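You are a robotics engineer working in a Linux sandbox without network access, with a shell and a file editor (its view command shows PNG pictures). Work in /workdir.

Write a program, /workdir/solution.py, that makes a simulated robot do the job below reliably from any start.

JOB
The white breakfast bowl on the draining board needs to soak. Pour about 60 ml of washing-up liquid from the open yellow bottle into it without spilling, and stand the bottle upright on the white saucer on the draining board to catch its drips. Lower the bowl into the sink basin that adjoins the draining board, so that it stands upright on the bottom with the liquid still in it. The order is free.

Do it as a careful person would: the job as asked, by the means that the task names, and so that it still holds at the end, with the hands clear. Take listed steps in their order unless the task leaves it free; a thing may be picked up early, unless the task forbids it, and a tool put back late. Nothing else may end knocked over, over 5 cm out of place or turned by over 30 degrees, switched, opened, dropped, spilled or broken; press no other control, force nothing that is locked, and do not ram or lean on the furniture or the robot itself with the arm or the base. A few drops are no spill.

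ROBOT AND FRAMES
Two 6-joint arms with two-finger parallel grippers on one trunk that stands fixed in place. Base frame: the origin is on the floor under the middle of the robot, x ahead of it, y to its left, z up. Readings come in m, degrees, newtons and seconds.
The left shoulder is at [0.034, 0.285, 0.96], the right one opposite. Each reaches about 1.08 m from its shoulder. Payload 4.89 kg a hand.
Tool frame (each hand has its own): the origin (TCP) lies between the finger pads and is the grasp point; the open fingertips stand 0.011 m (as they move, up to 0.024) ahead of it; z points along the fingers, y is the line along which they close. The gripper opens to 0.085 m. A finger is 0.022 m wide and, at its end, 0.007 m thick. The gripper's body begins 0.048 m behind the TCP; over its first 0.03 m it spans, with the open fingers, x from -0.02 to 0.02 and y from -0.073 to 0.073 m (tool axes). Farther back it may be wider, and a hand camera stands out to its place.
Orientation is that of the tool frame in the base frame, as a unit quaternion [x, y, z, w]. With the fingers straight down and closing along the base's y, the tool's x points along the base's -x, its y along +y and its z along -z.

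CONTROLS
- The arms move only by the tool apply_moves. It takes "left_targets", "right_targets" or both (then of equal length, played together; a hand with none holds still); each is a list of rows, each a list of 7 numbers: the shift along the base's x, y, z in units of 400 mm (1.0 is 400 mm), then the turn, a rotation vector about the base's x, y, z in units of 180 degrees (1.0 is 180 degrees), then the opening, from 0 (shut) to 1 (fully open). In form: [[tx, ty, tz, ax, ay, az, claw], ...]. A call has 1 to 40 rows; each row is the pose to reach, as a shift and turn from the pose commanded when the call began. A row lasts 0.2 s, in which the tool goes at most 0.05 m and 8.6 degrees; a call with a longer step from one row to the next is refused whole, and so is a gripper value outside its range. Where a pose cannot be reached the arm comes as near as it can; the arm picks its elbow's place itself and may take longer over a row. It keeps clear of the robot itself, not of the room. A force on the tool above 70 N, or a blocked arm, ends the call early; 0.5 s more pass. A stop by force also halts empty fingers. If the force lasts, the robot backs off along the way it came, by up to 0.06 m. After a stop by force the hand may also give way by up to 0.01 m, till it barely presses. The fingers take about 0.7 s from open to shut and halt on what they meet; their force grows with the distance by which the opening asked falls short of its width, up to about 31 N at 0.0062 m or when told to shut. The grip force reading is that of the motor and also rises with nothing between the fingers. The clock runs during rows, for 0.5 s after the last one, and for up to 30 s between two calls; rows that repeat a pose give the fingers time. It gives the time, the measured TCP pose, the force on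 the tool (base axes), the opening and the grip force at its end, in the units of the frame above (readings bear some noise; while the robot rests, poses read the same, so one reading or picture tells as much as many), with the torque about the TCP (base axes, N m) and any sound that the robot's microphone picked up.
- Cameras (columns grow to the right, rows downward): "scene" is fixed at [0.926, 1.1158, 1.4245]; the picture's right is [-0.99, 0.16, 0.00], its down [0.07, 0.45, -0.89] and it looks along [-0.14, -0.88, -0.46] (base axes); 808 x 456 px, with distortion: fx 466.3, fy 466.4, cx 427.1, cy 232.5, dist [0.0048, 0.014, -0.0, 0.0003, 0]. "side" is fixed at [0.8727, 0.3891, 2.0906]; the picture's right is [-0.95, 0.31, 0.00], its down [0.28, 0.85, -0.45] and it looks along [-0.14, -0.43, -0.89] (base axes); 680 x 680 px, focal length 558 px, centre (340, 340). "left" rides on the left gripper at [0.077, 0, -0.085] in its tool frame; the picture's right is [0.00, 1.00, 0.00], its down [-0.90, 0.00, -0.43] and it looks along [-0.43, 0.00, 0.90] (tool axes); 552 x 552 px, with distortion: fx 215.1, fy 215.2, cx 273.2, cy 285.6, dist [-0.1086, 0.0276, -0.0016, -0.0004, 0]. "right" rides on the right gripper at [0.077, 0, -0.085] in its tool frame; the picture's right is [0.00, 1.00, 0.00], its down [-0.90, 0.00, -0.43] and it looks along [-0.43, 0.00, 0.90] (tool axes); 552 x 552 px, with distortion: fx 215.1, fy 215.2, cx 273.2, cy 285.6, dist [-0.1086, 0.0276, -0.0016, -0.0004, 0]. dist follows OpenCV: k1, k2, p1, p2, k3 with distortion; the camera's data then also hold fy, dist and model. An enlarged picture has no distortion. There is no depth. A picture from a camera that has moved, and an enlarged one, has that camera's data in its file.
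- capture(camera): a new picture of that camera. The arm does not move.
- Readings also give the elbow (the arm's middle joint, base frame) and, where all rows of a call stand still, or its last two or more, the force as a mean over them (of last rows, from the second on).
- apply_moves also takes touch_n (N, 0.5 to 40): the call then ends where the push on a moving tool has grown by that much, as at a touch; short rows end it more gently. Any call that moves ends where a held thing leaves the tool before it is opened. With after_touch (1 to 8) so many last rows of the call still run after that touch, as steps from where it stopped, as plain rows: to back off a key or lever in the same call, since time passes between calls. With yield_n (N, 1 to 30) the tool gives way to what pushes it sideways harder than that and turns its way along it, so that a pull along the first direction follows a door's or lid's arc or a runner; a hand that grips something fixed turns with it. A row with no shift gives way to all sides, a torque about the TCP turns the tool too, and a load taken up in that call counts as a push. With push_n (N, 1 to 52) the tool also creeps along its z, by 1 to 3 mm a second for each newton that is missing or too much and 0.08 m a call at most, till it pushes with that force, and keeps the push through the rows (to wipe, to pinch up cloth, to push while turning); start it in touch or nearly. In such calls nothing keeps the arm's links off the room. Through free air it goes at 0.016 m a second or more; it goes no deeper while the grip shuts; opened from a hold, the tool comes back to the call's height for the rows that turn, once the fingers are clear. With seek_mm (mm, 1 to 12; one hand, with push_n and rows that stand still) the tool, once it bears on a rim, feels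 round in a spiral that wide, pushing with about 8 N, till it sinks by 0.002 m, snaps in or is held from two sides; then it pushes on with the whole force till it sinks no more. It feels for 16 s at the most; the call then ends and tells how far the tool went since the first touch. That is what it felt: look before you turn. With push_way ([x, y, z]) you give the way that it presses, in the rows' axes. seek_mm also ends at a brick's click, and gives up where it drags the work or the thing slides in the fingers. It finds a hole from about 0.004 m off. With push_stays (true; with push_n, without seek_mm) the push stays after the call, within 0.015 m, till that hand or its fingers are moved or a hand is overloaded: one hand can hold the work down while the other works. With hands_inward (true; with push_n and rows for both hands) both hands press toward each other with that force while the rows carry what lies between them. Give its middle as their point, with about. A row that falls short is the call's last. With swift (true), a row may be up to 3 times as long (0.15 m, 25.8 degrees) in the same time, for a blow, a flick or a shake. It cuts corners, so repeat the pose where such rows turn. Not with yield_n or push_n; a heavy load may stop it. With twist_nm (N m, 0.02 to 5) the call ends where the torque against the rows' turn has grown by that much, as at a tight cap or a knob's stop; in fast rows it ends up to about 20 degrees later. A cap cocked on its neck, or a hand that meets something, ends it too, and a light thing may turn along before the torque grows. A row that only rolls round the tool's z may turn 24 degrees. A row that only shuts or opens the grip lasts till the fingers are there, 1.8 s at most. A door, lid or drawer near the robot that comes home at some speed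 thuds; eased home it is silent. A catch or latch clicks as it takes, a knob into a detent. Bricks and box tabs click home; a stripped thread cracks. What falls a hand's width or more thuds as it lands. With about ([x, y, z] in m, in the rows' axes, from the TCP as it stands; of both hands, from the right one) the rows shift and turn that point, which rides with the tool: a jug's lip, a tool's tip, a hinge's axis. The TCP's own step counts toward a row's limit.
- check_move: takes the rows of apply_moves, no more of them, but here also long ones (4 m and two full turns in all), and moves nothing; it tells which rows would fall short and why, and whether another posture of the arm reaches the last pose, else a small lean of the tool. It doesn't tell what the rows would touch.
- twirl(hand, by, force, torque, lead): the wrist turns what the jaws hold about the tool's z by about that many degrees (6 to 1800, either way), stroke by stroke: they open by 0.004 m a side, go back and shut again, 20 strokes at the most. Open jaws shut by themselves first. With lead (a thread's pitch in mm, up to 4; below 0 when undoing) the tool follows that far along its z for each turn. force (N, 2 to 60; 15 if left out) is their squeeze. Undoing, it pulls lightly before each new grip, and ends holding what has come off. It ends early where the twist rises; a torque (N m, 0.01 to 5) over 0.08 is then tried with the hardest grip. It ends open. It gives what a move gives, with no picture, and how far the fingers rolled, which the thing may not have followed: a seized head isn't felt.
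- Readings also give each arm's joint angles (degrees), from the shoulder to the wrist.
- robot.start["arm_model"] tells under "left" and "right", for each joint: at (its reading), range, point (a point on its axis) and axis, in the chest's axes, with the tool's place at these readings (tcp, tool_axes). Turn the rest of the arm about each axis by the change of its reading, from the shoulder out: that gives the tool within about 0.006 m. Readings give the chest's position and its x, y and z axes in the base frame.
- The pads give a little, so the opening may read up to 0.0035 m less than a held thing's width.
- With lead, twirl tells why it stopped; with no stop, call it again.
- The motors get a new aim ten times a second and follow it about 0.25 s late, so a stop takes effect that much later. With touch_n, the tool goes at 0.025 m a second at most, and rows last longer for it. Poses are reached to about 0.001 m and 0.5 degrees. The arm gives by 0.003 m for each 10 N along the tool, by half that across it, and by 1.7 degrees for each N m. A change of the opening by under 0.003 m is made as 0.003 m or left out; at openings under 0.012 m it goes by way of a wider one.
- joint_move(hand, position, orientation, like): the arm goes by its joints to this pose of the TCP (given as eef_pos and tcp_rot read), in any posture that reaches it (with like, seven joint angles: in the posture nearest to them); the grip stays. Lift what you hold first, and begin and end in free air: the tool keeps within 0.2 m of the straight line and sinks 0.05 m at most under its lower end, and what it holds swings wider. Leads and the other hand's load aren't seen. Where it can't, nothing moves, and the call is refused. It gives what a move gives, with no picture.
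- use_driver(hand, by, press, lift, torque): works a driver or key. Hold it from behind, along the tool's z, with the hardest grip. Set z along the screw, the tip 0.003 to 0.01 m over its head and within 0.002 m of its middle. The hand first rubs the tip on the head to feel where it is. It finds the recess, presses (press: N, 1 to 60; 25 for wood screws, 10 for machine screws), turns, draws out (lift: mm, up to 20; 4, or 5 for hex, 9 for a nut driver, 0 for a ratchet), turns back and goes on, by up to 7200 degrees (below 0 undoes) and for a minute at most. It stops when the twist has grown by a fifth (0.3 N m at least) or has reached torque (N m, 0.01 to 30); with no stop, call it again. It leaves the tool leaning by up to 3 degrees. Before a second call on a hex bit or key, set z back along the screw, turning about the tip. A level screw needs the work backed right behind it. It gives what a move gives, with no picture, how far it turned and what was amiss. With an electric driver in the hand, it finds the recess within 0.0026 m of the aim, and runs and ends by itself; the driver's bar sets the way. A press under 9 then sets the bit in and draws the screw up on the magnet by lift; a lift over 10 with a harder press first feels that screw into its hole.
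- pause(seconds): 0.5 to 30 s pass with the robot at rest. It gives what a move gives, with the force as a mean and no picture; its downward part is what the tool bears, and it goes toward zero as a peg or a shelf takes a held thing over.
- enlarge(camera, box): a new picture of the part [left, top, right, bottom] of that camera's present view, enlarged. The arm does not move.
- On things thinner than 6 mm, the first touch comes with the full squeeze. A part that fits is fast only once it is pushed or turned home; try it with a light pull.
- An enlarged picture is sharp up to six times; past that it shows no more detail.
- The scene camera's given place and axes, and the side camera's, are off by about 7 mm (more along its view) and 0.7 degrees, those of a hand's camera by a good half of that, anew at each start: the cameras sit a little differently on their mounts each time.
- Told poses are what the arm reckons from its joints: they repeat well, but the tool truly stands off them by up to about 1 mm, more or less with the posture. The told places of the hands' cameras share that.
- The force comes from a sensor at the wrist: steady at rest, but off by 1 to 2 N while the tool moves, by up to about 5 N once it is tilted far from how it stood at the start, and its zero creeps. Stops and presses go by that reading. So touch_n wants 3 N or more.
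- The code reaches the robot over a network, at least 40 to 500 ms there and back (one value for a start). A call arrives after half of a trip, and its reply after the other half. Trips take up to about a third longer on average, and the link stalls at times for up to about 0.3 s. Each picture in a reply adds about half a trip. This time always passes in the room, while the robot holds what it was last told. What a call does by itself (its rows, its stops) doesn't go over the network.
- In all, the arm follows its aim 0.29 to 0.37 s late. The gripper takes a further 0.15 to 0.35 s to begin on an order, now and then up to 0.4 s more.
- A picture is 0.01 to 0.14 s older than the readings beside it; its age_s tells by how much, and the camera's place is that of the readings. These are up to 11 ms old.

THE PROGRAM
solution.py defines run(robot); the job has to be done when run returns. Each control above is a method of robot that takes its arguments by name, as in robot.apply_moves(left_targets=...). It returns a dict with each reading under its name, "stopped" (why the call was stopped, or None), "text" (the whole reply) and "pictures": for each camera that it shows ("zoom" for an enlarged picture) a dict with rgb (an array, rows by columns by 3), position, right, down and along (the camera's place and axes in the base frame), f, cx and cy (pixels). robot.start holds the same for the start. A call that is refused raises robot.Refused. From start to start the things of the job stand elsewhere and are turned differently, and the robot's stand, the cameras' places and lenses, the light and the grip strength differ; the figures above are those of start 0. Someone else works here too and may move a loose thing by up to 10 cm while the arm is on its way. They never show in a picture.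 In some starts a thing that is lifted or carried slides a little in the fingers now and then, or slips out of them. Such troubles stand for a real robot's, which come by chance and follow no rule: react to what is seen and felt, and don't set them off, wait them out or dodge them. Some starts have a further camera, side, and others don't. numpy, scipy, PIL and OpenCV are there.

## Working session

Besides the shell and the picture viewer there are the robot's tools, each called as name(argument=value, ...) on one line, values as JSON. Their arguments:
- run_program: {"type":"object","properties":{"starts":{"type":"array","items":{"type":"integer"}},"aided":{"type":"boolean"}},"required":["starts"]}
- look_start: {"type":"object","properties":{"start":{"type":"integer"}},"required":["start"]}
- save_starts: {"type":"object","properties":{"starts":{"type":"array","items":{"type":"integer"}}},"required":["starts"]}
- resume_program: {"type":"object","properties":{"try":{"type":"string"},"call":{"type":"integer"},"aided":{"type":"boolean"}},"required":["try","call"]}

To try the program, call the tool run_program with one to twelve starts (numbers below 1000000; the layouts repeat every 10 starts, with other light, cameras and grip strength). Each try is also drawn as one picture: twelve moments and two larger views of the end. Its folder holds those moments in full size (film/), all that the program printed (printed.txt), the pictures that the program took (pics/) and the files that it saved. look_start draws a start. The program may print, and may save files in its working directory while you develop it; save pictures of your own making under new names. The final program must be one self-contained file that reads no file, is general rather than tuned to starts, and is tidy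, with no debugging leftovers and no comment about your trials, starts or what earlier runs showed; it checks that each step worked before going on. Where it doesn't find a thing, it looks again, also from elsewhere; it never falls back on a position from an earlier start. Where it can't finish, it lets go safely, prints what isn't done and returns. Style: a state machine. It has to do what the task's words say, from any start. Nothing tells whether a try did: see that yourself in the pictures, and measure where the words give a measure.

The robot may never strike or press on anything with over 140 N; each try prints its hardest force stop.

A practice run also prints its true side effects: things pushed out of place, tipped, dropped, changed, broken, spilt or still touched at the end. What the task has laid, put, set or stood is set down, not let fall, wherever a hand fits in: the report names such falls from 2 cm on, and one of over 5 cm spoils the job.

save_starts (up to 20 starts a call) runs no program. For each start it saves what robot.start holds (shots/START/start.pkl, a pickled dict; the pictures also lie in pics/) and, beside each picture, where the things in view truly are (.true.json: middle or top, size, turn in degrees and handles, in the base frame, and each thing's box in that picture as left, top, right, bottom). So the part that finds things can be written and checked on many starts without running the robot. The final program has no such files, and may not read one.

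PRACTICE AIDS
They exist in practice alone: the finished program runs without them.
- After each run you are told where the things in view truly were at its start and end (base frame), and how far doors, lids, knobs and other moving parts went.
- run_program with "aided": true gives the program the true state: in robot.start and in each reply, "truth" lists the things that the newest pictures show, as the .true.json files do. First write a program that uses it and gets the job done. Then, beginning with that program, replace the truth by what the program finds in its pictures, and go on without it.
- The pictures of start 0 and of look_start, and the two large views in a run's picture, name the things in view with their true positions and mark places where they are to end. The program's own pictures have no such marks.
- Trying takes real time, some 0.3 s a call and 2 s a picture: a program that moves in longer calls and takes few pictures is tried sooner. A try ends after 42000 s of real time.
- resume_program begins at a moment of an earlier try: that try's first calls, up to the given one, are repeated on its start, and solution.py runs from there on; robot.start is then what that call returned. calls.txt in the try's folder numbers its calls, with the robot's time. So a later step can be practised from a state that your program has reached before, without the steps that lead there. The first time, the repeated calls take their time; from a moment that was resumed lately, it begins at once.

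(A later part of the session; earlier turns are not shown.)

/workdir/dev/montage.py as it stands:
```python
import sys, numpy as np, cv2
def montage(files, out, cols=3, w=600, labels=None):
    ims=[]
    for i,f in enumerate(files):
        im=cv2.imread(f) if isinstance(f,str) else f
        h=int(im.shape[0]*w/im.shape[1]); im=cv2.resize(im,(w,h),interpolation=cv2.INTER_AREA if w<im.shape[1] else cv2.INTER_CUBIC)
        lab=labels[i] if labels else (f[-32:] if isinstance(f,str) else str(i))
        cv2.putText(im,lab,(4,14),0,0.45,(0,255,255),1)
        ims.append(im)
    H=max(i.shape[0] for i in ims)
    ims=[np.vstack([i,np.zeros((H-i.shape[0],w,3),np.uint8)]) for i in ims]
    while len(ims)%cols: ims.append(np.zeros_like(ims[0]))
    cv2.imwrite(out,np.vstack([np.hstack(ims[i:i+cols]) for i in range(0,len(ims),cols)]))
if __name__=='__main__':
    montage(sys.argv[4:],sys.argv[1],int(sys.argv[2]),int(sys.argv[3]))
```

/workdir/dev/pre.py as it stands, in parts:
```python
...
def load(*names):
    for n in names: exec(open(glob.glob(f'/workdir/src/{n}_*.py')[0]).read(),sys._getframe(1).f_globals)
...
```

```bash
cd /workdir; cat src/40_liquid.py src/45_plan.py src/50_arms.py src/60_job.py
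```

```text
# ---------------------------------------------------------------- liquid

def bowl_volume(depth):
    """Millilitres in the bowl at that depth (m)."""
    top = FLOOR_RADIUS + BOWL_SLOPE * depth
    return 1e6 * np.pi * depth * (FLOOR_RADIUS ** 2 + FLOOR_RADIUS * top + top ** 2) / 3


def liquid_in_bowl(view, bowl):
    """Millilitres in the bowl, from the width of the blue pool between its sloping walls."""
    floor = bowl.carry(FLOOR_HEIGHT * UP)
    dry = np.median(view.at(blueness, bowl.carry(ring(BOWL_RADIUS - 0.007, BOWL_HEIGHT - 0.007)[0])))
    disc = np.concatenate([ring(FLOOR_RADIUS * np.sqrt(share), 0.0, 24)[0] for share in np.arange(0.03, 0.8, 0.06)])
    wet = np.mean(view.at(blueness, floor + disc) > dry + 0.3)
    if wet < 0.9:
        return wet * bowl_volume(FILM_DEPTH)
    spokes, radii = ring(1.0, 0.0, 48)[0], np.arange(0.02, 0.063, 0.00025)
    red = view.at(redness, floor + GAUGE_DEPTH * UP + radii[:, None, None] * spokes)
    shore = radii[3:-3][np.argmax(red[6:] + red[5:-1] - red[1:-5] - red[:-6], 0), None] * spokes[:, :2]
    circle = np.array([0.0, 0.0, np.median(np.linalg.norm(shore, axis=1))])
    for slack in (0.002, 0.0005):
        circle = least_squares(lambda c: softened((np.linalg.norm(shore - c[:2], axis=1) - c[2]) / slack),
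                               circle, x_scale=0.001, max_nfev=10).x
    over_floor = view.eye.p[2] - floor[2]
    over_gauge = over_floor - GAUGE_DEPTH
    depth = (circle[2] * over_floor - FLOOR_RADIUS * over_gauge) / (circle[2] + BOWL_SLOPE * over_gauge)
    return bowl_volume(max(depth, FILM_DEPTH))


def brimming_tilt(weight):
    """The tilt (degrees) at which the liquid would reach the lip, were all the bottle's weight (N) liquid."""
    across, height = np.meshgrid(np.arange(-0.04, 0.04, 0.001), np.arange(0.0005, BOTTLE_HEIGHT, 0.001))
    radius = np.interp(height, SHOULDER_HEIGHTS, (BOTTLE_RADIUS - 0.001, NECK_RADIUS - 0.001))
    millilitres = 2 * np.sqrt(np.maximum(radius ** 2 - across ** 2, 0))
    tilts = np.radians(np.arange(92, 30, -2))
    below_lip = [millilitres[(height - BOTTLE_HEIGHT) * np.cos(tilt) + (across + NECK_RADIUS) * np.sin(tilt) < 0].sum()
                 for tilt in tilts]
    return float(np.degrees(np.interp(weight / 0.00981, below_lip, tilts)))


def measure_bowl(arm, bowl):
    """Millilitres in the standing bowl, from enlarged pictures of the arm's camera."""
    view = arm.look()
    bowl.confirm([view])
    pixels = view.project(bowl.pose.carry(ring(BOWL_RADIUS + 0.01, BOWL_HEIGHT)[0]))
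    middle, half = (pixels.min(0) + pixels.max(0)) / 2, np.ptp(pixels, axis=0).max() / 2
    view = arm.zoom(np.clip(np.r_[middle - half, middle + half], 0, len(view.rgb)).astype(int).tolist())
    bowl.confirm([view])
    return liquid_in_bowl(view, bowl.pose)


# ---------------------------------------------------------------- the plan (m, degrees, ml)

WANTED, ENOUGH = 60.0, 52.0
FIRST_DIP, DIP_DEPTH = 1.5, 12.0
MOST_SETBACKS = 10

BOARD_AREA = np.array([0.89, -0.25, COUNTER_HEIGHT]), (0.3, 0.45)  # middle and half size of a search
BASIN_AREA = np.array([0.9, 0.35, COUNTER_HEIGHT - BASIN_DEPTH]), (0.2, 0.25)
BASIN_LOOKOUT = np.array([0.72, 0.50, 1.26]), np.array([0.86, 0.30, 0.88]), [0, -1, 0]  # camera, target, top
BOARD_LOOKOUT = np.array([0.70, 0.16, 1.34]), np.array([0.85, -0.20, 0.90]), [0, -1, 0.5]
RIGHT_LOOKOUT = Pose(np.array([0.54, -0.40, 1.21]), axes_from(heading(8) - 0.21 * UP, UP))
SIDESTEPS = np.array([[0.0, 0.0, 0.0], [-0.03, -0.10, 0.02], [-0.02, 0.09, -0.04]])  # for looking again

WRIST_DOWN = Pose(np.array([0.40, -0.62, 1.24]), axes_from(-UP, [-1, 0, 0]))
WRIST_LEVEL = Pose(np.array([0.54, -0.42, 1.23]), axes_from([1, 0, 0], UP))
WRIST_UNDERSLUNG = [-34, -27, 0, 118, 0, -56, 0]  # joint angles that leave the wrist free to roll for pouring
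RIGHT_PARKED = RIGHT_LOOKOUT.shifted([-0.02, -0.18, 0.0])

GRIP_HEIGHT = 0.155  # over the bottle's foot
CARRY_HEIGHT, HAND_HEIGHT = COUNTER_HEIGHT + 0.047, COUNTER_HEIGHT + 0.115
RIM_GRIP = Pose(np.array([0.0623, 0.0, 0.057]), axes_from([-0.446, 0, -0.895], [0, 1, 0]))  # in the bowl's frame
RIM_CLAW = 0.45
BASIN_SPOT, BASIN_SIDE = np.array([-0.095, -0.07, 0.0]), 42  # place and grip side where the forearm clears the basin
PASSING = 0.14  # between the middles of a carried and a standing thing


# ---------------------------------------------------------------- arms

class Arm:
    """One arm with its gripper and its camera."""

    def __init__(self, robot, side):
        self.robot, self.side = robot, side
        self.mount = None  # the correction to the camera's told place
        self.load = self.hold = None  # the thing in the hand, and its pose in the tool frame
        self.claw = 1.0
        self.note(robot.start)

    def note(self, reply):
        spin = Rotation.from_quat(reply[f"{self.side}_tcp_rot"])
        self.pose = Pose(np.array(reply[f"{self.side}_eef_pos"], float), spin.as_matrix())
        self.opening, self.time = reply[f"{self.side}_opening"], reply["time_s"]
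        if self.load:
            self.load.pose = self.pose @ self.hold
        return reply

    def targets(self, poses):
        rows = [np.r_[(pose.p - self.pose.p) / ROW_SHIFT,
                      Rotation.from_matrix(pose.R @ self.pose.R.T).as_rotvec() / np.pi, self.claw] for pose in poses]
        return {f"{self.side}_targets": np.array(rows).tolist()}

    def reaches(self, pose):
        return "every row is in reach" in self.robot.check_move(**self.targets([pose]))["text"]

    def play(self, poses):
        """Go through the poses, one a row."""
        stopped = self.note(self.robot.apply_moves(**self.targets(poses)))["stopped"]
        if stopped:
            raise Setback(stopped)

    def move(self, *way, speed=0.15, spin=28.0):
        """Follow the poses with a soft start and stop, at a mean speed in m or degrees a second."""
        poses = [self.pose, *way]
        gaps = np.array([a.gap(b) for a, b in zip(poses, way)])
        rows = np.r_[0, np.cumsum(np.max(gaps / [speed, spin], 1) / ROW_TIME + 1e-6)]
        legs = int(np.ceil(rows[-1] / (MOST_ROWS - 3)))
        share = np.r_[np.linspace(0, 1, int(rows[-1] / legs) + 2)[1:], 1, 1]
        for leg in range(legs):
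            places = np.interp((leg + share ** 2 * (3 - 2 * share)) * rows[-1] / legs, rows, np.arange(len(poses)))
            starts = np.minimum(places.astype(int), len(way) - 1)
            self.play([poses[i].toward(poses[i + 1], place - i) for i, place in zip(starts, places)])
        distance, angle = self.pose.gap(way[-1])
        if distance > 0.01 or angle > 4:
            raise Setback(f"the {self.side} hand does not get where it should")

    def swing(self, pose, posture):
        """Go to the pose by the joints, in the posture nearest to the given joint angles."""
        self.note(self.robot.joint_move(hand=self.side, position=pose.p.tolist(), like=posture,
                                        orientation=Rotation.from_matrix(pose.R).as_quat().tolist()))

    def tool_for(self, load_pose):
        return load_pose @ self.hold.inverse()

    def carry(self, *way, speed=0.1, spin=22.0):
        """Move the held thing through these poses."""
        self.move(*map(self.tool_for, way), speed=speed, spin=spin)

    def touch_down(self, height):
        """Lower the held thing till it bears on something, which is expected at that height."""
        drops = np.arange(0.003, max(self.load.pose.p[2] - height, 0) + 0.015, 0.003)
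        rows = [self.pose.shifted(-drop * UP) for drop in drops[:MOST_ROWS]]
        if not self.note(self.robot.apply_moves(**self.targets(rows), touch_n=3))["stopped"]:
            raise Setback(f"the {self.load.name} comes down on nothing")

    def grip(self, claw):
        self.claw = claw
        self.play([self.pose] * 3)

    def take(self, thing, hold):
        self.load, self.hold = thing, hold

    def let_go(self, claw):
        self.load = self.hold = None
        self.grip(claw)

    def rest(self, seconds):
        """Wait; gives the mean downward force on the tool."""
        return -self.note(self.robot.pause(seconds=seconds))[f"{self.side}_mean force"][2]

    def look(self):
        picture = self.robot.capture(camera=self.side)["pictures"][self.side]
        if self.mount is None and self.opening > OPEN - 0.001:
            self.mount = calibrate_mount(picture, self.pose)
        return View(picture, self.pose, self.mount, self.opening)

    def zoom(self, box):
        picture = self.robot.enlarge(camera=self.side, box=box)["pictures"]["zoom"]
        return View(picture, self.pose, self.mount, self.opening)

    def look_from(self, place, target, top):
        """Take a picture of the target from that place, with its upper edge toward top."""
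        axes = axes_from(target - place, top) @ turn([0, 1, 0], CAMERA_TILT - 12)
        self.move(Pose(place - axes @ CAMERA_PLACE, axes))
        return self.look()


def route(start, goal, obstacle, clearance):
    """Poses on the straight way from start to goal, pushed aside where that passes too near the obstacle."""
    way = [start.toward(goal, share) for share in np.linspace(0, 1, 100)]
    offsets = [(pose.p - obstacle) * [1, 1, 0] for pose in way]
    return [pose.shifted(unit(offset) * max(0.0, clearance - np.linalg.norm(offset)))
            for pose, offset in zip(way, offsets)] + [goal]


def upright(place, height, ahead):
    """A thing standing over that place with its foot at that height and its x axis toward ahead."""
    return Pose(np.array([place[0], place[1], height]), axes_from(UP, ahead))


def bottle_grip(bottle):
    """The tool pose round the bottle's body. The fingers point up by 2 degrees at most, to keep the wrist high."""
    point = bottle.carry(GRIP_HEIGHT * UP)
    ahead = level(point - RIGHT_BASE)
    axes = axes_from(ahead + (np.radians(2) - max(0.0, bottle.axis @ ahead)) * UP, bottle.axis)
    return Pose(point - 0.005 * axes[:, 2], axes)


def bottle_hold(tool, bottle):
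    """The bottle's pose in the tool frame, where the pads centre it; its x axis lies along the fingers."""
    seen = tool.inverse() @ bottle
    axis = unit(seen.axis * [1, 0, 1])
    return Pose(seen.carry(GRIP_HEIGHT * UP) * [1, 0, 1] - GRIP_HEIGHT * axis, axes_from(axis, [0, 0, 1]))


def bowl_grip(bowl):
    """The tool pose astride the bowl's wall, on the side that faces the left arm."""
    return Pose(bowl.p, axes_from(bowl.axis, level(LEFT_BASE - bowl.p))) @ RIM_GRIP


def pouring_pose(bowl, tilt):
    """The bottle beside the bowl, tilted about its middle toward it, as low as its foot and the hand allow."""
    axes = turn([-1, 0, 0], tilt)
    rise, reach = axes[2, 2], axes[1, 2]
    rim = bowl.carry(BOWL_HEIGHT * UP)
    over_foot = BOTTLE_HEIGHT * rise + BOTTLE_RADIUS * reach
    height = max(rim[2] + 0.055, CARRY_HEIGHT + over_foot, HAND_HEIGHT + (BOTTLE_HEIGHT - GRIP_HEIGHT) * rise)
    mouth = np.array([rim[0], rim[1] - 0.012 - (BOTTLE_HEIGHT - GRIP_HEIGHT) * (1 - reach), height])
    return Pose(mouth - BOTTLE_HEIGHT * axes[:, 2], axes)


# ---------------------------------------------------------------- the job

class Job:
    """The state machine. Each state does one step, checks it and names the next state."""

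    def __init__(self, robot):
        self.left, self.right = Arm(robot, "left"), Arm(robot, "right")
        self.bottle, self.bowl = Thing("bottle", BOTTLE), Thing("bowl", BOWL)
        self.saucer, self.basin = Thing("saucer", SAUCER), Thing("basin", BASIN)
        self.prepared = self.poured = self.stood = self.sunk = False
        self.surveys = 0
        self.homes = {}  # where each held thing was taken from
        self.weight = self.dip = None
        self.amount = 0.0

    def next_step(self):
        if not self.stood:
            if not self.right.load:
                return self.take_bottle
            return self.stand_bottle if self.poured else self.aim_bottle
        if not self.sunk:
            return self.lower_bowl if self.left.load else self.take_bowl
        return self.inspect

    # ---- looking round

    def prepare(self):
        """Turn the right hand level, its camera on top."""
        self.right.move(WRIST_DOWN)
        self.right.swing(WRIST_LEVEL, WRIST_UNDERSLUNG)
        self.prepared = True
        return self.survey

    def survey(self):
        """Find the basin and what stands on the draining board; each time from other places."""
        aside = SIDESTEPS[self.surveys % len(SIDESTEPS)]
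        self.surveys += 1
        if not self.right.load:
            self.right.move(RIGHT_LOOKOUT.shifted(aside))
        over_basin, over_board = (self.left.look_from(place + aside, target, top)
                                  for place, target, top in (BASIN_LOOKOUT, BOARD_LOOKOUT))
        if self.basin.pose is None:
            self.basin.find([over_basin], BASIN_AREA)
        if not self.right.load:
            self.bottle.find([over_board, self.right.look()], BOARD_AREA)
        if not self.stood:
            self.saucer.find([over_board, over_basin], BOARD_AREA)
        if not self.sunk:
            self.bowl.find([over_board, over_basin], BOARD_AREA)
        return self.next_step()

    # ---- the bottle

    def take_bottle(self):
        """Close in on the bottle by stages, looking at each, then grip and lift it."""
        hand = self.right
        room = np.linalg.norm((self.bottle.pose.p - RIGHT_BASE)[:2]) - 0.45
        for distance in np.minimum([0.2, 0.13, 0.09, 0.06, 0.03], room):
            hand.move(bottle_grip(self.bottle.pose) @ standing_at([0.2 * distance, 0, -distance]),
                      speed=0.15 if distance > 0.1 else 0.05)
            self.bottle.confirm([hand.look(), self.left.look()])
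        hand.move(bottle_grip(self.bottle.pose), speed=0.04)
        unladen = hand.rest(0.5)
        hand.grip(0.0)
        if not self.holds_bottle():
            raise Setback("the fingers missed the bottle")
        hand.take(self.bottle, bottle_hold(hand.pose, self.bottle.pose))
        home = self.homes[hand] = hand.pose @ hand.hold
        hand.carry(home.shifted(0.02 * UP), upright(home.p, CARRY_HEIGHT, home.R[:, 0]), speed=0.04, spin=8)
        self.weight = hand.rest(1.0) - unladen
        self.check_bottle_hold(self.left.look())
        return self.next_step()

    def holds_bottle(self):
        return abs(self.right.opening - 2 * BOTTLE_RADIUS + 0.004) < 0.006

    def check_bottle_hold(self, side_view):
        """See how the bottle now sits in the fingers."""
        fit = fit_outline(BOTTLE, [self.right.look(), side_view], self.bottle.pose, (0.004, 0.004, 0.012, 0.05, 0.05, 0))
        if not (self.holds_bottle() and fit.sound):
            raise Setback("the bottle does not sit in the hand as it should")
        self.right.take(self.bottle, bottle_hold(self.right.pose, fit.pose))
        self.bottle.pose = self.right.pose @ self.right.hold

    def tilt(self):
        return angle_between(self.bottle.pose.axis, UP)

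    def tilt_to(self, tilt, spin=22.0):
        self.right.carry(*(pouring_pose(self.bowl.pose, t) for t in np.linspace(self.tilt(), tilt, 20)[1:]), spin=spin)

    def aim_bottle(self):
        """Carry the bottle to the bowl's side and tilt it till its mouth is over the bowl, short of running."""
        self.bowl.confirm([self.left.look()])
        self.right.carry(*route(self.bottle.pose, pouring_pose(self.bowl.pose, 0), self.bowl.pose.p, PASSING))
        self.check_bottle_hold(self.left.look())
        middle = self.bowl.pose.carry(BOWL_HEIGHT / 2 * UP)
        self.bowl.confirm([self.left.look_from(middle + [-0.02, 0.09, 0.22], middle, [0, -1, 0])])
        if self.dip is None:
            self.dip = brimming_tilt(self.weight) + FIRST_DIP
        self.tilt_to(self.dip - DIP_DEPTH)
        self.check_bottle_hold(self.left.look())
        self.amount = measure_bowl(self.left, self.bowl)
        return self.pour if self.amount < ENOUGH else self.end_pouring

    def pour(self):
        """Dip the bottle's mouth for a moment, measure what came out and choose the next dip's tilt."""
        return self.end_pouring

    def end_pouring(self):
        self.poured = True
        self.tilt_to(0)
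        return self.stand_bottle

    def saucer_spot(self):
        """The bottle's pose on the saucer; leaning a little and short of the middle where the reach ends."""
        hand, floor = self.right, self.saucer.pose.carry(SAUCER_FLOOR * UP)
        ahead = level(floor - RIGHT_BASE)
        rise = np.degrees(np.arcsin(hand.hold.axis[2]))
        for short in np.arange(0, 0.021, 0.004):
            lean = turn(np.cross(ahead, UP), min(500 * short, 3, 4 - rise))
            spot = Pose(floor - short * ahead, lean @ axes_from(UP, ahead))
            if hand.reaches(hand.tool_for(spot.shifted(0.015 * UP + 0.002 * ahead))):
                return spot
        raise Setback("the saucer is out of reach")

    def stand_bottle(self):
        """Carry the bottle to the saucer, set it down by touch and draw the hand back."""
        hand, middle = self.right, self.saucer.pose.p
        place = np.array([middle[0] - 0.2, max(middle[1] + 0.25, self.bowl.pose.p[1] + 0.15), 1.15])
        self.saucer.confirm([self.left.look_from(place, middle + 0.07 * UP, UP)])
        spot = self.saucer_spot()
        before = Pose(np.r_[spot.p[:2], CARRY_HEIGHT] - 0.03 * level(spot.p - RIGHT_BASE), spot.R)
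        hand.carry(*route(self.bottle.pose, before, self.bowl.pose.p, PASSING))
        for _ in range(2):
            view = self.left.look()
            self.saucer.confirm([view])
            self.check_bottle_hold(view)
            spot = self.saucer_spot()
            hand.carry(spot.shifted(0.015 * UP), speed=0.04)
        for _ in range(3):
            hand.touch_down(spot.p[2])
            self.check_bottle_hold(self.left.look())
            if self.bottle.pose.p[2] < spot.p[2] + 0.006:
                break
        else:
            raise Setback("the bottle does not come down on the saucer's floor")
        hand.let_go(1.0)
        self.draw_back_right()
        self.check_bottle_stands([hand.look(), self.left.look()])
        hand.move(RIGHT_PARKED)
        return self.take_bowl

    def check_bottle_stands(self, views):
        self.stood = False
        self.bottle.confirm(views, slack=0.02)
        offset = np.linalg.norm((self.bottle.pose.p - self.saucer.pose.p)[:2])
        if offset > SAUCER_RADIUS - BOTTLE_RADIUS or self.tilt() > 5:
            raise Setback("the bottle does not stand upright on the saucer")
        self.stood = True

    def draw_back_right(self):
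        hand = self.right
        room = np.clip(np.linalg.norm((hand.pose.p - RIGHT_BASE)[:2]) - 0.45, 0.0, 0.18)
        hand.move(hand.pose.shifted(room * (0.15 * UP - level(hand.pose.axis))), speed=0.08)

    # ---- the bowl

    def take_bowl(self):
        """Close in on the bowl's rim by stages, looking at each, then pinch its wall and lift it."""
        hand = self.left
        for distance in (0.16, 0.1, 0.065, 0.04):
            hand.claw = 1.0 if distance > 0.1 else RIM_CLAW
            hand.move(bowl_grip(self.bowl.pose) @ standing_at([0, 0, -distance]), speed=0.15 if distance > 0.1 else 0.05)
            self.bowl.confirm([hand.look()])
        hand.move(bowl_grip(self.bowl.pose), speed=0.04)
        hand.grip(0.0)
        if not self.holds_bowl():
            raise Setback("the fingers missed the bowl")
        hand.take(self.bowl, RIM_GRIP.inverse())
        home = self.homes[hand] = hand.pose @ hand.hold
        hand.carry(upright(home.p, COUNTER_HEIGHT + 0.04, home.R[:, 0]), speed=0.04)
        self.check_bowl_hold()
        return self.lower_bowl

    def holds_bowl(self):
        return 0.0015 < self.left.opening < 0.015

    def check_bowl_hold(self):
        fit = fit_outline(BOWL, [self.left.look()], self.bowl.pose, (0.004, 0.004, 0.006, 0.05, 0.05, 0))
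        if not (self.holds_bowl() and fit.sound):
            raise Setback("the bowl does not sit in the hand as it should")
        return fit.pose

    def lower_bowl(self):
        """Carry the bowl over the basin, set it on the bottom by touch and take the hand out."""
        hand, spot = self.left, self.basin.pose.p + BASIN_SPOT
        over = upright(spot, self.bowl.pose.p[2], self.bowl.pose.R[:, 0])
        hand.carry(*route(self.bowl.pose, over, self.bottle.pose.p, PASSING), speed=0.08)
        hand.carry(upright(spot, over.p[2], heading(BASIN_SIDE)))
        self.check_bowl_hold()
        hand.carry(upright(spot, spot[2] + 0.04, heading(BASIN_SIDE)), speed=0.08)
        self.check_bowl_hold()
        for _ in range(3):
            height = hand.pose.p[2]
            hand.touch_down(spot[2])
            if self.bowl.pose.p[2] < spot[2] + 0.008 or height - hand.pose.p[2] < 0.004:
                break
        hand.let_go(RIM_CLAW)
        self.sunk = True
        self.draw_back_left()
        return self.inspect

    def draw_back_left(self):
        """Off the bowl's wall along the fingers, then straight up."""
        hand = self.left
        hand.move(hand.pose @ standing_at([0, 0, -0.04]), speed=0.04)
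        hand.move(hand.pose.shifted(0.14 * UP))

    def clear_left(self):
        """Straight up out of the basin, then turned so that the arm has room to go anywhere."""
        hand = self.left
        high = np.r_[hand.pose.p[:2], max(hand.pose.p[2], HAND_HEIGHT)]
        hand.move(Pose(high, hand.pose.R))
        hand.claw = 1.0
        hand.move(Pose(high, bowl_grip(standing_at(high)).R))

    # ---- the end, and ways out of trouble

    def inspect(self):
        """See that the bowl stands in the basin with its liquid, and that the bottle is still on the saucer."""
        view = self.left.look()
        self.bowl.confirm([view], slack=0.03)
        if angle_between(self.bowl.pose.axis, UP) > 8:
            raise Setback("the bowl does not stand upright")
        print("in basin", measure_bowl(self.left, self.bowl))
        self.clear_left()
        self.check_bottle_stands([self.right.look(), self.left.look_from(*BOARD_LOOKOUT)])
        return None

    def recover(self):
        """Bring the hands into a safe state, and look round again."""
        if not self.prepared:
            return self.prepare
        if self.right.load and self.holds_bottle():
            if self.tilt() > 15:
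                self.tilt_to(0)
            self.right.carry(upright(self.bottle.pose.p - 0.03 * self.bottle.pose.R[:, 0], CARRY_HEIGHT, self.bottle.pose.R[:, 0]))
        else:
            self.right.let_go(1.0)
            self.draw_back_right()
        if self.left.load and self.holds_bowl():
            return self.lower_bowl
        if self.left.claw < 1:
            self.left.let_go(RIM_CLAW)
            self.draw_back_left()
            self.clear_left()
        return self.survey

    def give_up(self):
        return None

    def report(self):
        for done, what in ((self.poured, f"about {WANTED:.0f} ml poured into the bowl ({self.amount:.0f} ml measured)"),
                           (self.stood, "bottle stood on the saucer"), (self.sunk, "bowl lowered into the basin")):
            print("done:" if done else "NOT DONE:", what)


def run(robot):
    job = Job(robot)
    state, setbacks = job.prepare, 0
    while state:
        try:
            state = state()
        except (Setback, robot.Refused) as trouble:
            print(f"{state.__name__}: {trouble}")
            setbacks += 1
            state = job.recover if setbacks < MOST_SETBACKS else job.give_up if setbacks == MOST_SETBACKS else None
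    job.report()
```

```bash
cd /workdir; cat dev/lib0.py; cat dev/t_sink.py
```

```text
import numpy as np, cv2, pickle, time
from scipy.spatial.transform import Rotation as Rot
np.set_printoptions(precision=4, suppress=True, linewidth=200)
UP=np.array([0,0,1.0])
def unit(v): v=np.asarray(v,float); return v/np.linalg.norm(v)
def rv(axis,deg): return Rot.from_rotvec(unit(axis)*np.radians(deg)).as_matrix()
def frame(z,x):
    z=unit(z); x=unit(np.asarray(x,float)-z*np.dot(x,z)); return np.column_stack([x,np.cross(z,x),z])
class Kin:
    def __init__(s,start,side):
        m=start['arm_model'][side]; C=np.array(start['chest axes']).T; c=np.array(start['chest position'])
        s.at=np.array(m['at']); s.rng=np.array(m['range']); s.pt=np.array(m['point'])@C.T+c; s.ax=np.array(m['axis'])@C.T
        s.tcp=C@m['tcp']+c; s.R=C@np.array(m['tool_axes']).T
        s.idx=[i for i in range(7) if s.rng[i,1]>s.rng[i,0]]
    def fk(s,q):
        R=np.eye(3); t=np.zeros(3); pts=[]; axs=[]
        for i in s.idx:
            pts.append(R@s.pt[i]+t); axs.append(R@unit(s.ax[i]))
            Ri=rv(s.ax[i],q[i]-s.at[i]); t=R@(s.pt[i]-Ri@s.pt[i])+t; R=R@Ri
        return R@s.tcp+t,R@s.R,np.array(pts),np.array(axs)
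    def ik(s,p,R,q0,n=60):
        q=np.array(q0,float)
        for _ in range(n):
            pp,RR,pts,axs=s.fk(q)
            e=np.r_[p-pp,0.3*Rot.from_matrix(R@RR.T).as_rotvec()]
            if np.linalg.norm(e)<1e-5: break
            J=np.vstack([np.cross(axs,pp-pts).T,0.3*axs.T])
            d=np.degrees(J.T@np.linalg.solve(J@J.T+1e-4*np.eye(6),e))
            d*=min(1,15/np.abs(d).max())
            q[s.idx]+=d; q=np.clip(q,s.rng[:,0],s.rng[:,1])
        return q,np.linalg.norm(e)
class Bot:
    def __init__(s,robot):
        s.r=robot; s.last=robot.start; s.cmd={}; s.claw={}; s.log=[]; s.truth=robot.start.get('truth')
        for h in('left','right'):
            if h+'_eef_pos' in s.last: s.cmd[h]=s.meas(h); s.claw[h]=min(1,s.last[h+'_opening']/0.085)
    def meas(s,h): return np.array(s.last[h+'_eef_pos']),Rot.from_quat(s.last[h+'_tcp_rot']).as_matrix()
    def got(s,r,tag=''):
        if 'left_eef_pos' in r: s.last=r
        if r.get('truth'): s.truth=r['truth']
        s.log.append((tag,r)); 
        if r.get('stopped'): print('STOP',tag,r['stopped'])
        return r
    def path(s,h,poses,claw=None,**kw):
        if claw is not None: s.claw[h]=claw
        r=None
        for i in range(0,len(poses),40):
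            p0,R0=s.cmd[h]; ch=poses[i:i+40]
            rows=[[*((p-p0)/0.4),*(Rot.from_matrix(R@R0.T).as_rotvec()/np.pi),s.claw[h]] for p,R in ch]
            r=s.got(s.r.apply_moves(**{h+'_targets':[[float(x) for x in row] for row in rows]},**kw),'move')
            if r['stopped']: s.cmd[h]=s.meas(h); return r
            s.cmd[h]=ch[-1]
        return r
    def line(s,a,b,v=0.04,w=7):
        (p0,R0),(p,R)=a,b; d=Rot.from_matrix(R@R0.T).as_rotvec()
        n=int(max(1,np.ceil(np.linalg.norm(p-p0)/v),np.ceil(np.degrees(np.linalg.norm(d))/w)))
        return [(p0+(p-p0)*k/n,Rot.from_rotvec(d*k/n).as_matrix()@R0) for k in range(1,n+1)]
    def move(s,h,p=None,R=None,v=0.04,w=7,claw=None,**kw):
        p=s.cmd[h][0] if p is None else np.array(p,float); R=s.cmd[h][1] if R is None else R
        return s.path(h,s.line(s.cmd[h],(p,R),v,w),claw,**kw)
    def jmove(s,h,p,R,like=None):
        kw={} if like is None else {'like':[float(x) for x in like]}
        r=s.got(s.r.joint_move(hand=h,position=[float(x) for x in p],orientation=[float(x) for x in Rot.from_matrix(R).as_quat()],**kw),'jmove')
        s.cmd[h]=(np.array(p,float),R); return r
    def cap(s,c,tag=''): return s.got(s.r.capture(camera=c),'cap '+c+' '+tag)
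    def pause(s,t): return s.got(s.r.pause(seconds=t),'pause')
    def thing(s,n):
        return [t for t in s.truth if n in t['name']][0]
    def dump(s,f='log.pkl'): pickle.dump(s.log,open(f,'wb'))
def pK(p): return np.array([[p['f'],0,p['cx']],[0,p.get('fy',p['f']),p['cy']],[0,0,1.0]]),np.array(p.get('dist',np.zeros(5)),float)
def pR(p): return np.array([p['right'],p['down'],p['along']],float)
def project(p,X):
    K,d=pK(p); X=(np.atleast_2d(X)-p['position'])@pR(p).T
    return cv2.projectPoints(X,np.zeros(3),np.zeros(3),K,d)[0].reshape(-1,2)
def rays(p,uv):
    K,d=pK(p); n=cv2.undistortPointsIter(np.array(uv,float).reshape(-1,1,2),K,d,None,None,(3,50,1e-9)).reshape(-1,2)
    v=np.c_[n,np.ones(len(n))]@pR(p); return v/np.linalg.norm(v,axis=1)[:,None]
def triang(obs):
    A=np.zeros((3,3)); b=np.zeros(3)
    for p,uv,*off in obs:
        d=rays(p,[uv])[0]; M=np.eye(3)-np.outer(d,d); A+=M; b+=M@(p['position']-(off[0] if off else 0))
    return np.linalg.solve(A,b)
def onplane(p,uv,z):
    d=rays(p,uv); return p['position']+d*((z-p['position'][2])/d[:,2])[:,None]
def boxof(p,X,pad=0):
    uv=project(p,X); lo=uv.min(0)-pad; hi=uv.max(0)+pad; c=(lo+hi)/2; h=(hi-lo).max()/2
    H,W=p['rgb'].shape[:2]
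    return [int(max(0,c[0]-h)),int(max(0,c[1]-h)),int(min(W,c[0]+h)),int(min(H,c[1]+h))]
def circle(c,r,n=24):
    a=np.linspace(0,2*np.pi,n,endpoint=False); return np.asarray(c)+r*np.c_[np.cos(a),np.sin(a),0*a]
CAMP=np.array([0.077,0,-0.085]); CAMR=np.array([[0,1,0],[-0.903,0,-0.4295],[-0.4295,0,0.903]])
def campic(b,h):
    p,R=b.meas(h); d=dict(f=215.1,fy=215.2,cx=273.2,cy=285.6,dist=[-0.1086,0.0276,-0.0016,-0.0004,0],rgb=np.zeros((552,552,3)))
    d['position']=p+R@CAMP; d['right'],d['down'],d['along']=CAMR@R.T; return d
def lookpose(cam,target,top,above=0):
    """camera at cam, target `above` degrees over the optical axis, picture top toward `top`"""
    a=unit(np.asarray(target)-cam); R=frame(a,top); R=R@rv([0,1,0],25.44-above)
    return cam-R@CAMP,R
exec(open('dev/lib0.py').read())
s=pickle.load(open('shots/0/start.pkl','rb'))
K=Kin(s,'left')
def caps(q):
    p,R,pts,axs=K.fk(q); z=R[:,2]
    w1=pts[3]; w2=pts[4]; w3=p-0.242*z; lat=unit(w2-w1); d5=unit(w3-w2)
    el=pts[2]; el=el+lat*np.dot(w1-el,lat)
    cam=p+R@[0.077,0,-0.1]
    return dict(fore=(el,w1,0.04),w1=(w1-0.02*lat,w1+0.12*lat,0.042),w2=(w2-0.01*d5,w2+0.11*d5,0.042),w3=(w3-0.02*z,w3+0.15*z,0.045),
       grip=(p-0.06*z-0.04*R[:,1],p-0.06*z+0.04*R[:,1],0.025),cam=(cam,cam,0.035))
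def dist(X,cy):
    inside=np.minimum(np.minimum(X[:,0]-0.65,1.13-X[:,0]),0.29-np.abs(X[:,1]-cy))
    up=X[:,2]-0.88
    d=np.where(inside>0,np.where(up>0,np.hypot(inside,up),inside),up)
    return np.where(X[:,0]<0.585,np.hypot(0.585-X[:,0],np.maximum(up,0)),d)
def clear(q,cy):
    return {k:dist(a+np.linspace(0,1,25)[:,None]*(b-a),cy).min()-r for k,(a,b,r) in caps(q).items()}
def grasp(c,phi,tilt,sgn):
    o=np.array([np.cos(phi),np.sin(phi),0]); z=-o*np.sin(tilt)-UP*np.cos(tilt)
    return c+o*0.061+UP*0.056,frame(z,sgn*np.cross(UP,o))
if __name__=='__main__':
  for cy in (0.365,):
   for tilt in (30,22):
    for name,q0 in (('plain',[0,50,0,60,90,90,0]),('flip',[0,50,0,60,-40,-90,0])):
      res=[]
      for phi in range(0,360,20):
        best=None
        for x in np.arange(0.76,1.02,0.02):
          for dy in (-0.12,0,0.12):
            for sgn in (1,):
                p,R=grasp(np.array([x,cy+dy,0.56]),np.radians(phi),np.radians(tilt),sgn)
                K.rng[6]=[-720,720]
                q,e=K.ik(p,R,q0,40)
                if e>1e-3 or np.sign(q[5])!=np.sign(q0[5]): continue
                c=clear(q,cy); m=min(c.values())
                if best is None or m>best[0]: best=(round(m,3),min(c,key=c.get),phi,round(x,2),dy,q.round(0))
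        if best and best[0]>0.0: print(cy,tilt,name,*best)
```

```bash
cd /workdir
for s in 41 42 43 44 45 46 47 48 49; do echo "--- $s"; grep -v "^DIP\|^==\|slow call" runs/013_start$s/printed.txt | grep -i "FAILED\|in basin\|: \|stopped" | cut -c1-150 | head -8; grep -o "sup [0-9.]*" runs/013_start$s/printed.txt | sort | head -3 | tr '\n' ' '; echo; done; cat dev/pre.py
```

```text
--- 41
   stopped 101 stopped in row 8 (right hand): the force on the tool changed by as much as was asked; the commanded pose now l
   stopped 126 stopped in row 15 (left hand): the force on the tool changed by as much as was asked; the commanded pose now l
in basin 108.97708993808425
   note 133 ['left hand out of reach, approached as far as the arm can: row 6 (row 6: joint 3 at its end (1 is at the shoulder); short by 0.009 m and 
inspect: the left hand does not get where it should
   note 137 ['left hand out of reach, approached as far as the arm can: row 2 (row 2: joint 3 at its end (1 is at the shoulder); short by 0.007 m and 
recover: the left hand does not get where it should
   note 141 ['left hand out of reach, approached as far as the arm can: row 2 (row 2: joint 3 at its end (1 is at the shoulder); short by 0.007 m and 
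sup 0.73 sup 0.74 sup 0.75 
--- 42
   stopped 104 stopped in row 7 (right hand): the force on the tool changed by as much as was asked; the commanded pose now l
   stopped 129 stopped in row 18 (left hand): the force on the tool changed by as much as was asked; the commanded pose now l
in basin 110.42199926422376
   note 136 ['left hand out of reach, approached as far as the arm can: row 7 (row 7: joint 3 at its end (1 is at the shoulder); short by 0.012 m and 
inspect: the left hand does not get where it should
   note 140 ['left hand out of reach, approached as far as the arm can: row 2 (row 2: joint 3 at its end (1 is at the shoulder); short by 0.007 m and 
recover: the left hand does not get where it should
   note 144 ['left hand out of reach, approached as far as the arm can: row 2 (row 2: joint 3 at its end (1 is at the shoulder); short by 0.007 m and 
sup 0.65 sup 0.69 sup 0.77 
--- 43
    confirm bowl FAILED sup 0.10 vis 1.00 err [  8.5 -34.3   0.9] tilt 4.8/3 old err [  7.3 -29.2   1.9] tilt 4.2/3
aim_bottle: the bowl is not where it was
   stopped 107 stopped in row 8 (right hand): the force on the tool changed by as much as was asked; the commanded pose now l
   stopped 132 stopped in row 14 (left hand): the force on the tool changed by as much as was asked; the commanded pose now l
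in basin 113.95397709100666
   note 139 ['left hand out of reach, approached as far as the arm can: row 6 (row 6: joint 3 at its end (1 is at the shoulder); short by 0.01 m and 0
inspect: the left hand does not get where it should
   note 143 ['left hand out of reach, approached as far as the arm can: row 2 (row 2: joint 3 at its end (1 is at the shoulder); short by 0.007 m and 
sup 0.10 sup 0.68 sup 0.72 
--- 44
    find basin FAILED sup 0.29 vis 0.88 err [  -0.5 -117.5   -6.2] tilt 0.0/None old None
survey: the basin is not to be seen
   stopped 103 stopped in row 8 (right hand): the force on the tool changed by as much as was asked; the commanded pose now l
   stopped 128 stopped in row 18 (left hand): the force on the tool changed by as much as was asked; the commanded pose now l
in basin 98.72576063027338
   note 135 ['left hand out of reach, approached as far as the arm can: row 6 (row 6: joint 3 at its end (1 is at the shoulder); short by 0.01 m and 0
inspect: the left hand does not get where it should
   note 139 ['left hand out of reach, approached as far as the arm can: row 2 (row 2: joint 3 at its end (1 is at the shoulder); short by 0.007 m and 
sup 0.29 sup 0.68 sup 0.68 
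--- 45
   stopped 99 stopped in row 7 (right hand): the force on the tool changed by as much as was asked; the commanded pose now l
   stopped 124 stopped in row 18 (left hand): the force on the tool changed by as much as was asked; the commanded pose now l
in basin 105.38042441672583
   note 131 ['left hand out of reach, approached as far as the arm can: row 6 (row 6: joint 3 at its end (1 is at the shoulder); short by 0.01 m and 0
inspect: the left hand does not get where it should
   note 135 ['left hand out of reach, approached as far as the arm can: row 2 (row 2: joint 3 at its end (1 is at the shoulder); short by 0.007 m and 
recover: the left hand does not get where it should
   note 139 ['left hand out of reach, approached as far as the arm can: row 2 (row 2: joint 3 at its end (1 is at the shoulder); short by 0.007 m and 
sup 0.75 sup 0.78 sup 0.79 
--- 46
   stopped 99 stopped in row 8 (right hand): the force on the tool changed by as much as was asked; the commanded pose now l
   stopped 124 stopped in row 15 (left hand): the force on the tool changed by as much as was asked; the commanded pose now l
in basin 104.12144405160812
   note 131 ['left hand out of reach, approached as far as the arm can: row 6 (row 6: joint 3 at its end (1 is at the shoulder); short by 0.01 m and 0
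inspect: the left hand does not get where it should
   note 135 ['left hand out of reach, approached as far as the arm can: row 2 (row 2: joint 3 at its end (1 is at the shoulder); short by 0.007 m and 
recover: the left hand does not get where it should
   note 139 ['left hand out of reach, approached as far as the arm can: row 2 (row 2: joint 3 at its end (1 is at the shoulder); short by 0.007 m and 
sup 0.75 sup 0.75 sup 0.78 
--- 47
   stopped 96 stopped in row 8 (right hand): the force on the tool changed by as much as was asked; the commanded pose now l
   stopped 121 stopped in row 18 (left hand): the force on the tool changed by as much as was asked; the commanded pose now l
in basin 107.07316950036706
   note 128 ['left hand out of reach, approached as far as the arm can: row 7 (row 7: joint 3 at its end (1 is at the shoulder); short by 0.012 m and 
inspect: the left hand does not get where it should
   note 132 ['left hand out of reach, approached as far as the arm can: row 2 (row 2: joint 3 at its end (1 is at the shoulder); short by 0.007 m and 
recover: the left hand does not get where it should
   note 136 ['left hand out of reach, approached as far as the arm can: row 2 (row 2: joint 3 at its end (1 is at the shoulder); short by 0.007 m and 
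sup 0.60 sup 0.63 sup 0.66 
--- 48
   stopped 101 stopped in row 8 (right hand): the force on the tool changed by as much as was asked; the commanded pose now l
   stopped 126 stopped in row 18 (left hand): the force on the tool changed by as much as was asked; the commanded pose now l
in basin 101.23733991951796
   note 133 ['left hand out of reach, approached as far as the arm can: row 7 (row 7: joint 3 at its end (1 is at the shoulder); short by 0.012 m and 
inspect: the left hand does not get where it should
   note 137 ['left hand out of reach, approached as far as the arm can: row 2 (row 2: joint 3 at its end (1 is at the shoulder); short by 0.007 m and 
recover: the left hand does not get where it should
   note 141 ['left hand out of reach, approached as far as the arm can: row 2 (row 2: joint 3 at its end (1 is at the shoulder); short by 0.007 m and 
sup 0.61 sup 0.71 sup 0.73 
--- 49
   stopped 104 stopped in row 8 (right hand): the force on the tool changed by as much as was asked; the commanded pose now l
   stopped 129 stopped in row 13 (left hand): the force on the tool changed by as much as was asked; the commanded pose now l
in basin 101.77565249459128
   note 136 ['left hand out of reach, approached as far as the arm can: row 7 (row 7: joint 3 at its end (1 is at the shoulder); short by 0.012 m and 
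inspect: the left hand does not get where it should
   note 140 ['left hand out of reach, approached as far as the arm can: row 2 (row 2: joint 3 at its end (1 is at the shoulder); short by 0.007 m and 
recover: the left hand does not get where it should
   note 144 ['left hand out of reach, approached as far as the arm can: row 2 (row 2: joint 3 at its end (1 is at the shoulder); short by 0.007 m and 
sup 0.73 sup 0.77 sup 0.77 
import pickle,glob,json,sys,time,os
from dataclasses import dataclass
import cv2, numpy as np
from scipy.optimize import least_squares
from scipy.spatial.transform import Rotation
np.set_printoptions(precision=4, suppress=True, linewidth=200)
sys.path.insert(0,'/workdir/dev')
from montage import montage
from scipy.ndimage import map_coordinates
def load(*names):
    for n in names: exec(open(glob.glob(f'/workdir/src/{n}_*.py')[0]).read(),sys._getframe(1).f_globals)
def toolpose(r,h): return Pose(np.array(r[h+'_eef_pos']),Rotation.from_quat(r[h+'_tcp_rot']).as_matrix())
def draw(view,pts,scale=2,gamma=0.8,crop=None,cols=((0,0,255),(0,255,0),(255,0,255),(255,255,0))):
    im=(255*(np.clip(view.rgb[...,::-1],0,255)/255.)**gamma).astype(np.uint8); im=cv2.resize(im,None,fx=scale,fy=scale,interpolation=cv2.INTER_CUBIC)
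    for k,P in enumerate(pts):
        for u,ok in zip(view.project(P),view.shows(P)):
            if ok: cv2.circle(im,tuple(np.round((u+0.5)*scale-0.5).astype(int)),1,cols[k%len(cols)],-1)
    return im if crop is None else im[crop[1]*scale:crop[3]*scale,crop[0]*scale:crop[2]*scale]
def views_of(run):
    """tagged, calibrated views from a log"""
    L=pickle.load(open(run+'/log.pkl','rb')); out=[]; last=None
    for tag,r in L:
        if 'left_eef_pos' in r: last=r
        for c,p in r.get('pictures',{}).items(): out.append((tag,c,p,last,r.get('truth')))
    return out
```

```bash
cd /workdir; python3 - <<'E'
import pickle
for s in (42,44):
    L=pickle.load(open(f'runs/013_start{s}/log.pkl','rb'))
    print(s)
    out=[]
    for i,(st,n,kw,r,dt) in enumerate(L):
        if st=='pour':
            if n=='apply_moves': out.append('\n%d move t=%.1f real %.0f |'%(i+1,r['time_s'],dt))
            else: out.append('%s %.0f'%(n[:3],dt))
    print(' '.join(out))
E
```

```text
42

42 move t=58.0 real 16 | cap 1 enl 2 
45 move t=62.4 real 118 | cap 1 enl 2 
48 move t=66.8 real 197 | cap 4 enl 3 
51 move t=71.2 real 292 | cap 3 enl 3 cap 3 enl 3 
56 move t=76.0 real 311 | cap 3 enl 4 cap 3 enl 4 
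61 move t=80.9 real 281 | cap 4 enl 3 cap 3 enl 3 
66 move t=85.7 real 273 | cap 2 enl 2 cap 3 enl 2 
71 move t=90.5 real 204 | cap 2 enl 2 cap 2 enl 3 
76 move t=95.4 real 218 | cap 2 enl 3 cap 3 enl 2 
81 move t=100.2 real 131 | cap 2 enl 2 cap 2 enl 2 
86 move t=105.1 real 111 | cap 2 enl 1 cap 1 enl 1
44

49 move t=69.0 real 162 | cap 2 enl 1 
52 move t=74.2 real 234 | cap 3 enl 2 
55 move t=79.4 real 355 | cap 4 enl 3 cap 3 enl 2 
60 move t=85.0 real 382 | cap 3 enl 2 cap 2 enl 2 
65 move t=90.6 real 367 | cap 4 enl 2 cap 2 enl 2 
70 move t=96.2 real 293 | cap 3 enl 2 cap 2 enl 2 
75 move t=101.7 real 250 | cap 2 enl 2 cap 1 enl 1 
80 move t=107.6 real 161 | cap 2 enl 1 cap 1 enl 1 
85 move t=113.2 real 130 | cap 1 enl 1 cap 1 enl 1
```

```bash
cd /workdir; cat > dev/t_gauge.py <<'E'
exec(open('dev/pre.py').read())
L=pickle.load(open('runs/013_start42/log.pkl','rb'))
ims=[]
for i in (63,65,68,70,73,75):
    st,n,kw,r,dt=L[i-1]
    p=r['pictures']['zoom']; print(i,n,kw,p['rgb'].shape,p.get('age_s'))
    ims.append(cv2.resize(p['rgb'][...,::-1],(520,520),interpolation=cv2.INTER_AREA))
cv2.imwrite('view/g1.png',np.vstack([np.hstack(ims[0::2]),np.hstack(ims[1::2])]))
E
python3 dev/t_gauge.py
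```

```text
63 enlarge {'camera': 'left', 'box': [188, 144, 358, 313]} (552, 552, 3) 0.021
65 enlarge {'camera': 'left', 'box': [188, 144, 358, 313]} (552, 552, 3) 0.028
68 enlarge {'camera': 'left', 'box': [188, 144, 358, 313]} (552, 552, 3) 0.017
70 enlarge {'camera': 'left', 'box': [188, 144, 358, 313]} (552, 552, 3) 0.024
73 enlarge {'camera': 'left', 'box': [188, 144, 358, 313]} (552, 552, 3) 0.023
75 enlarge {'camera': 'left', 'box': [188, 144, 358, 313]} (552, 552, 3) 0.04
```

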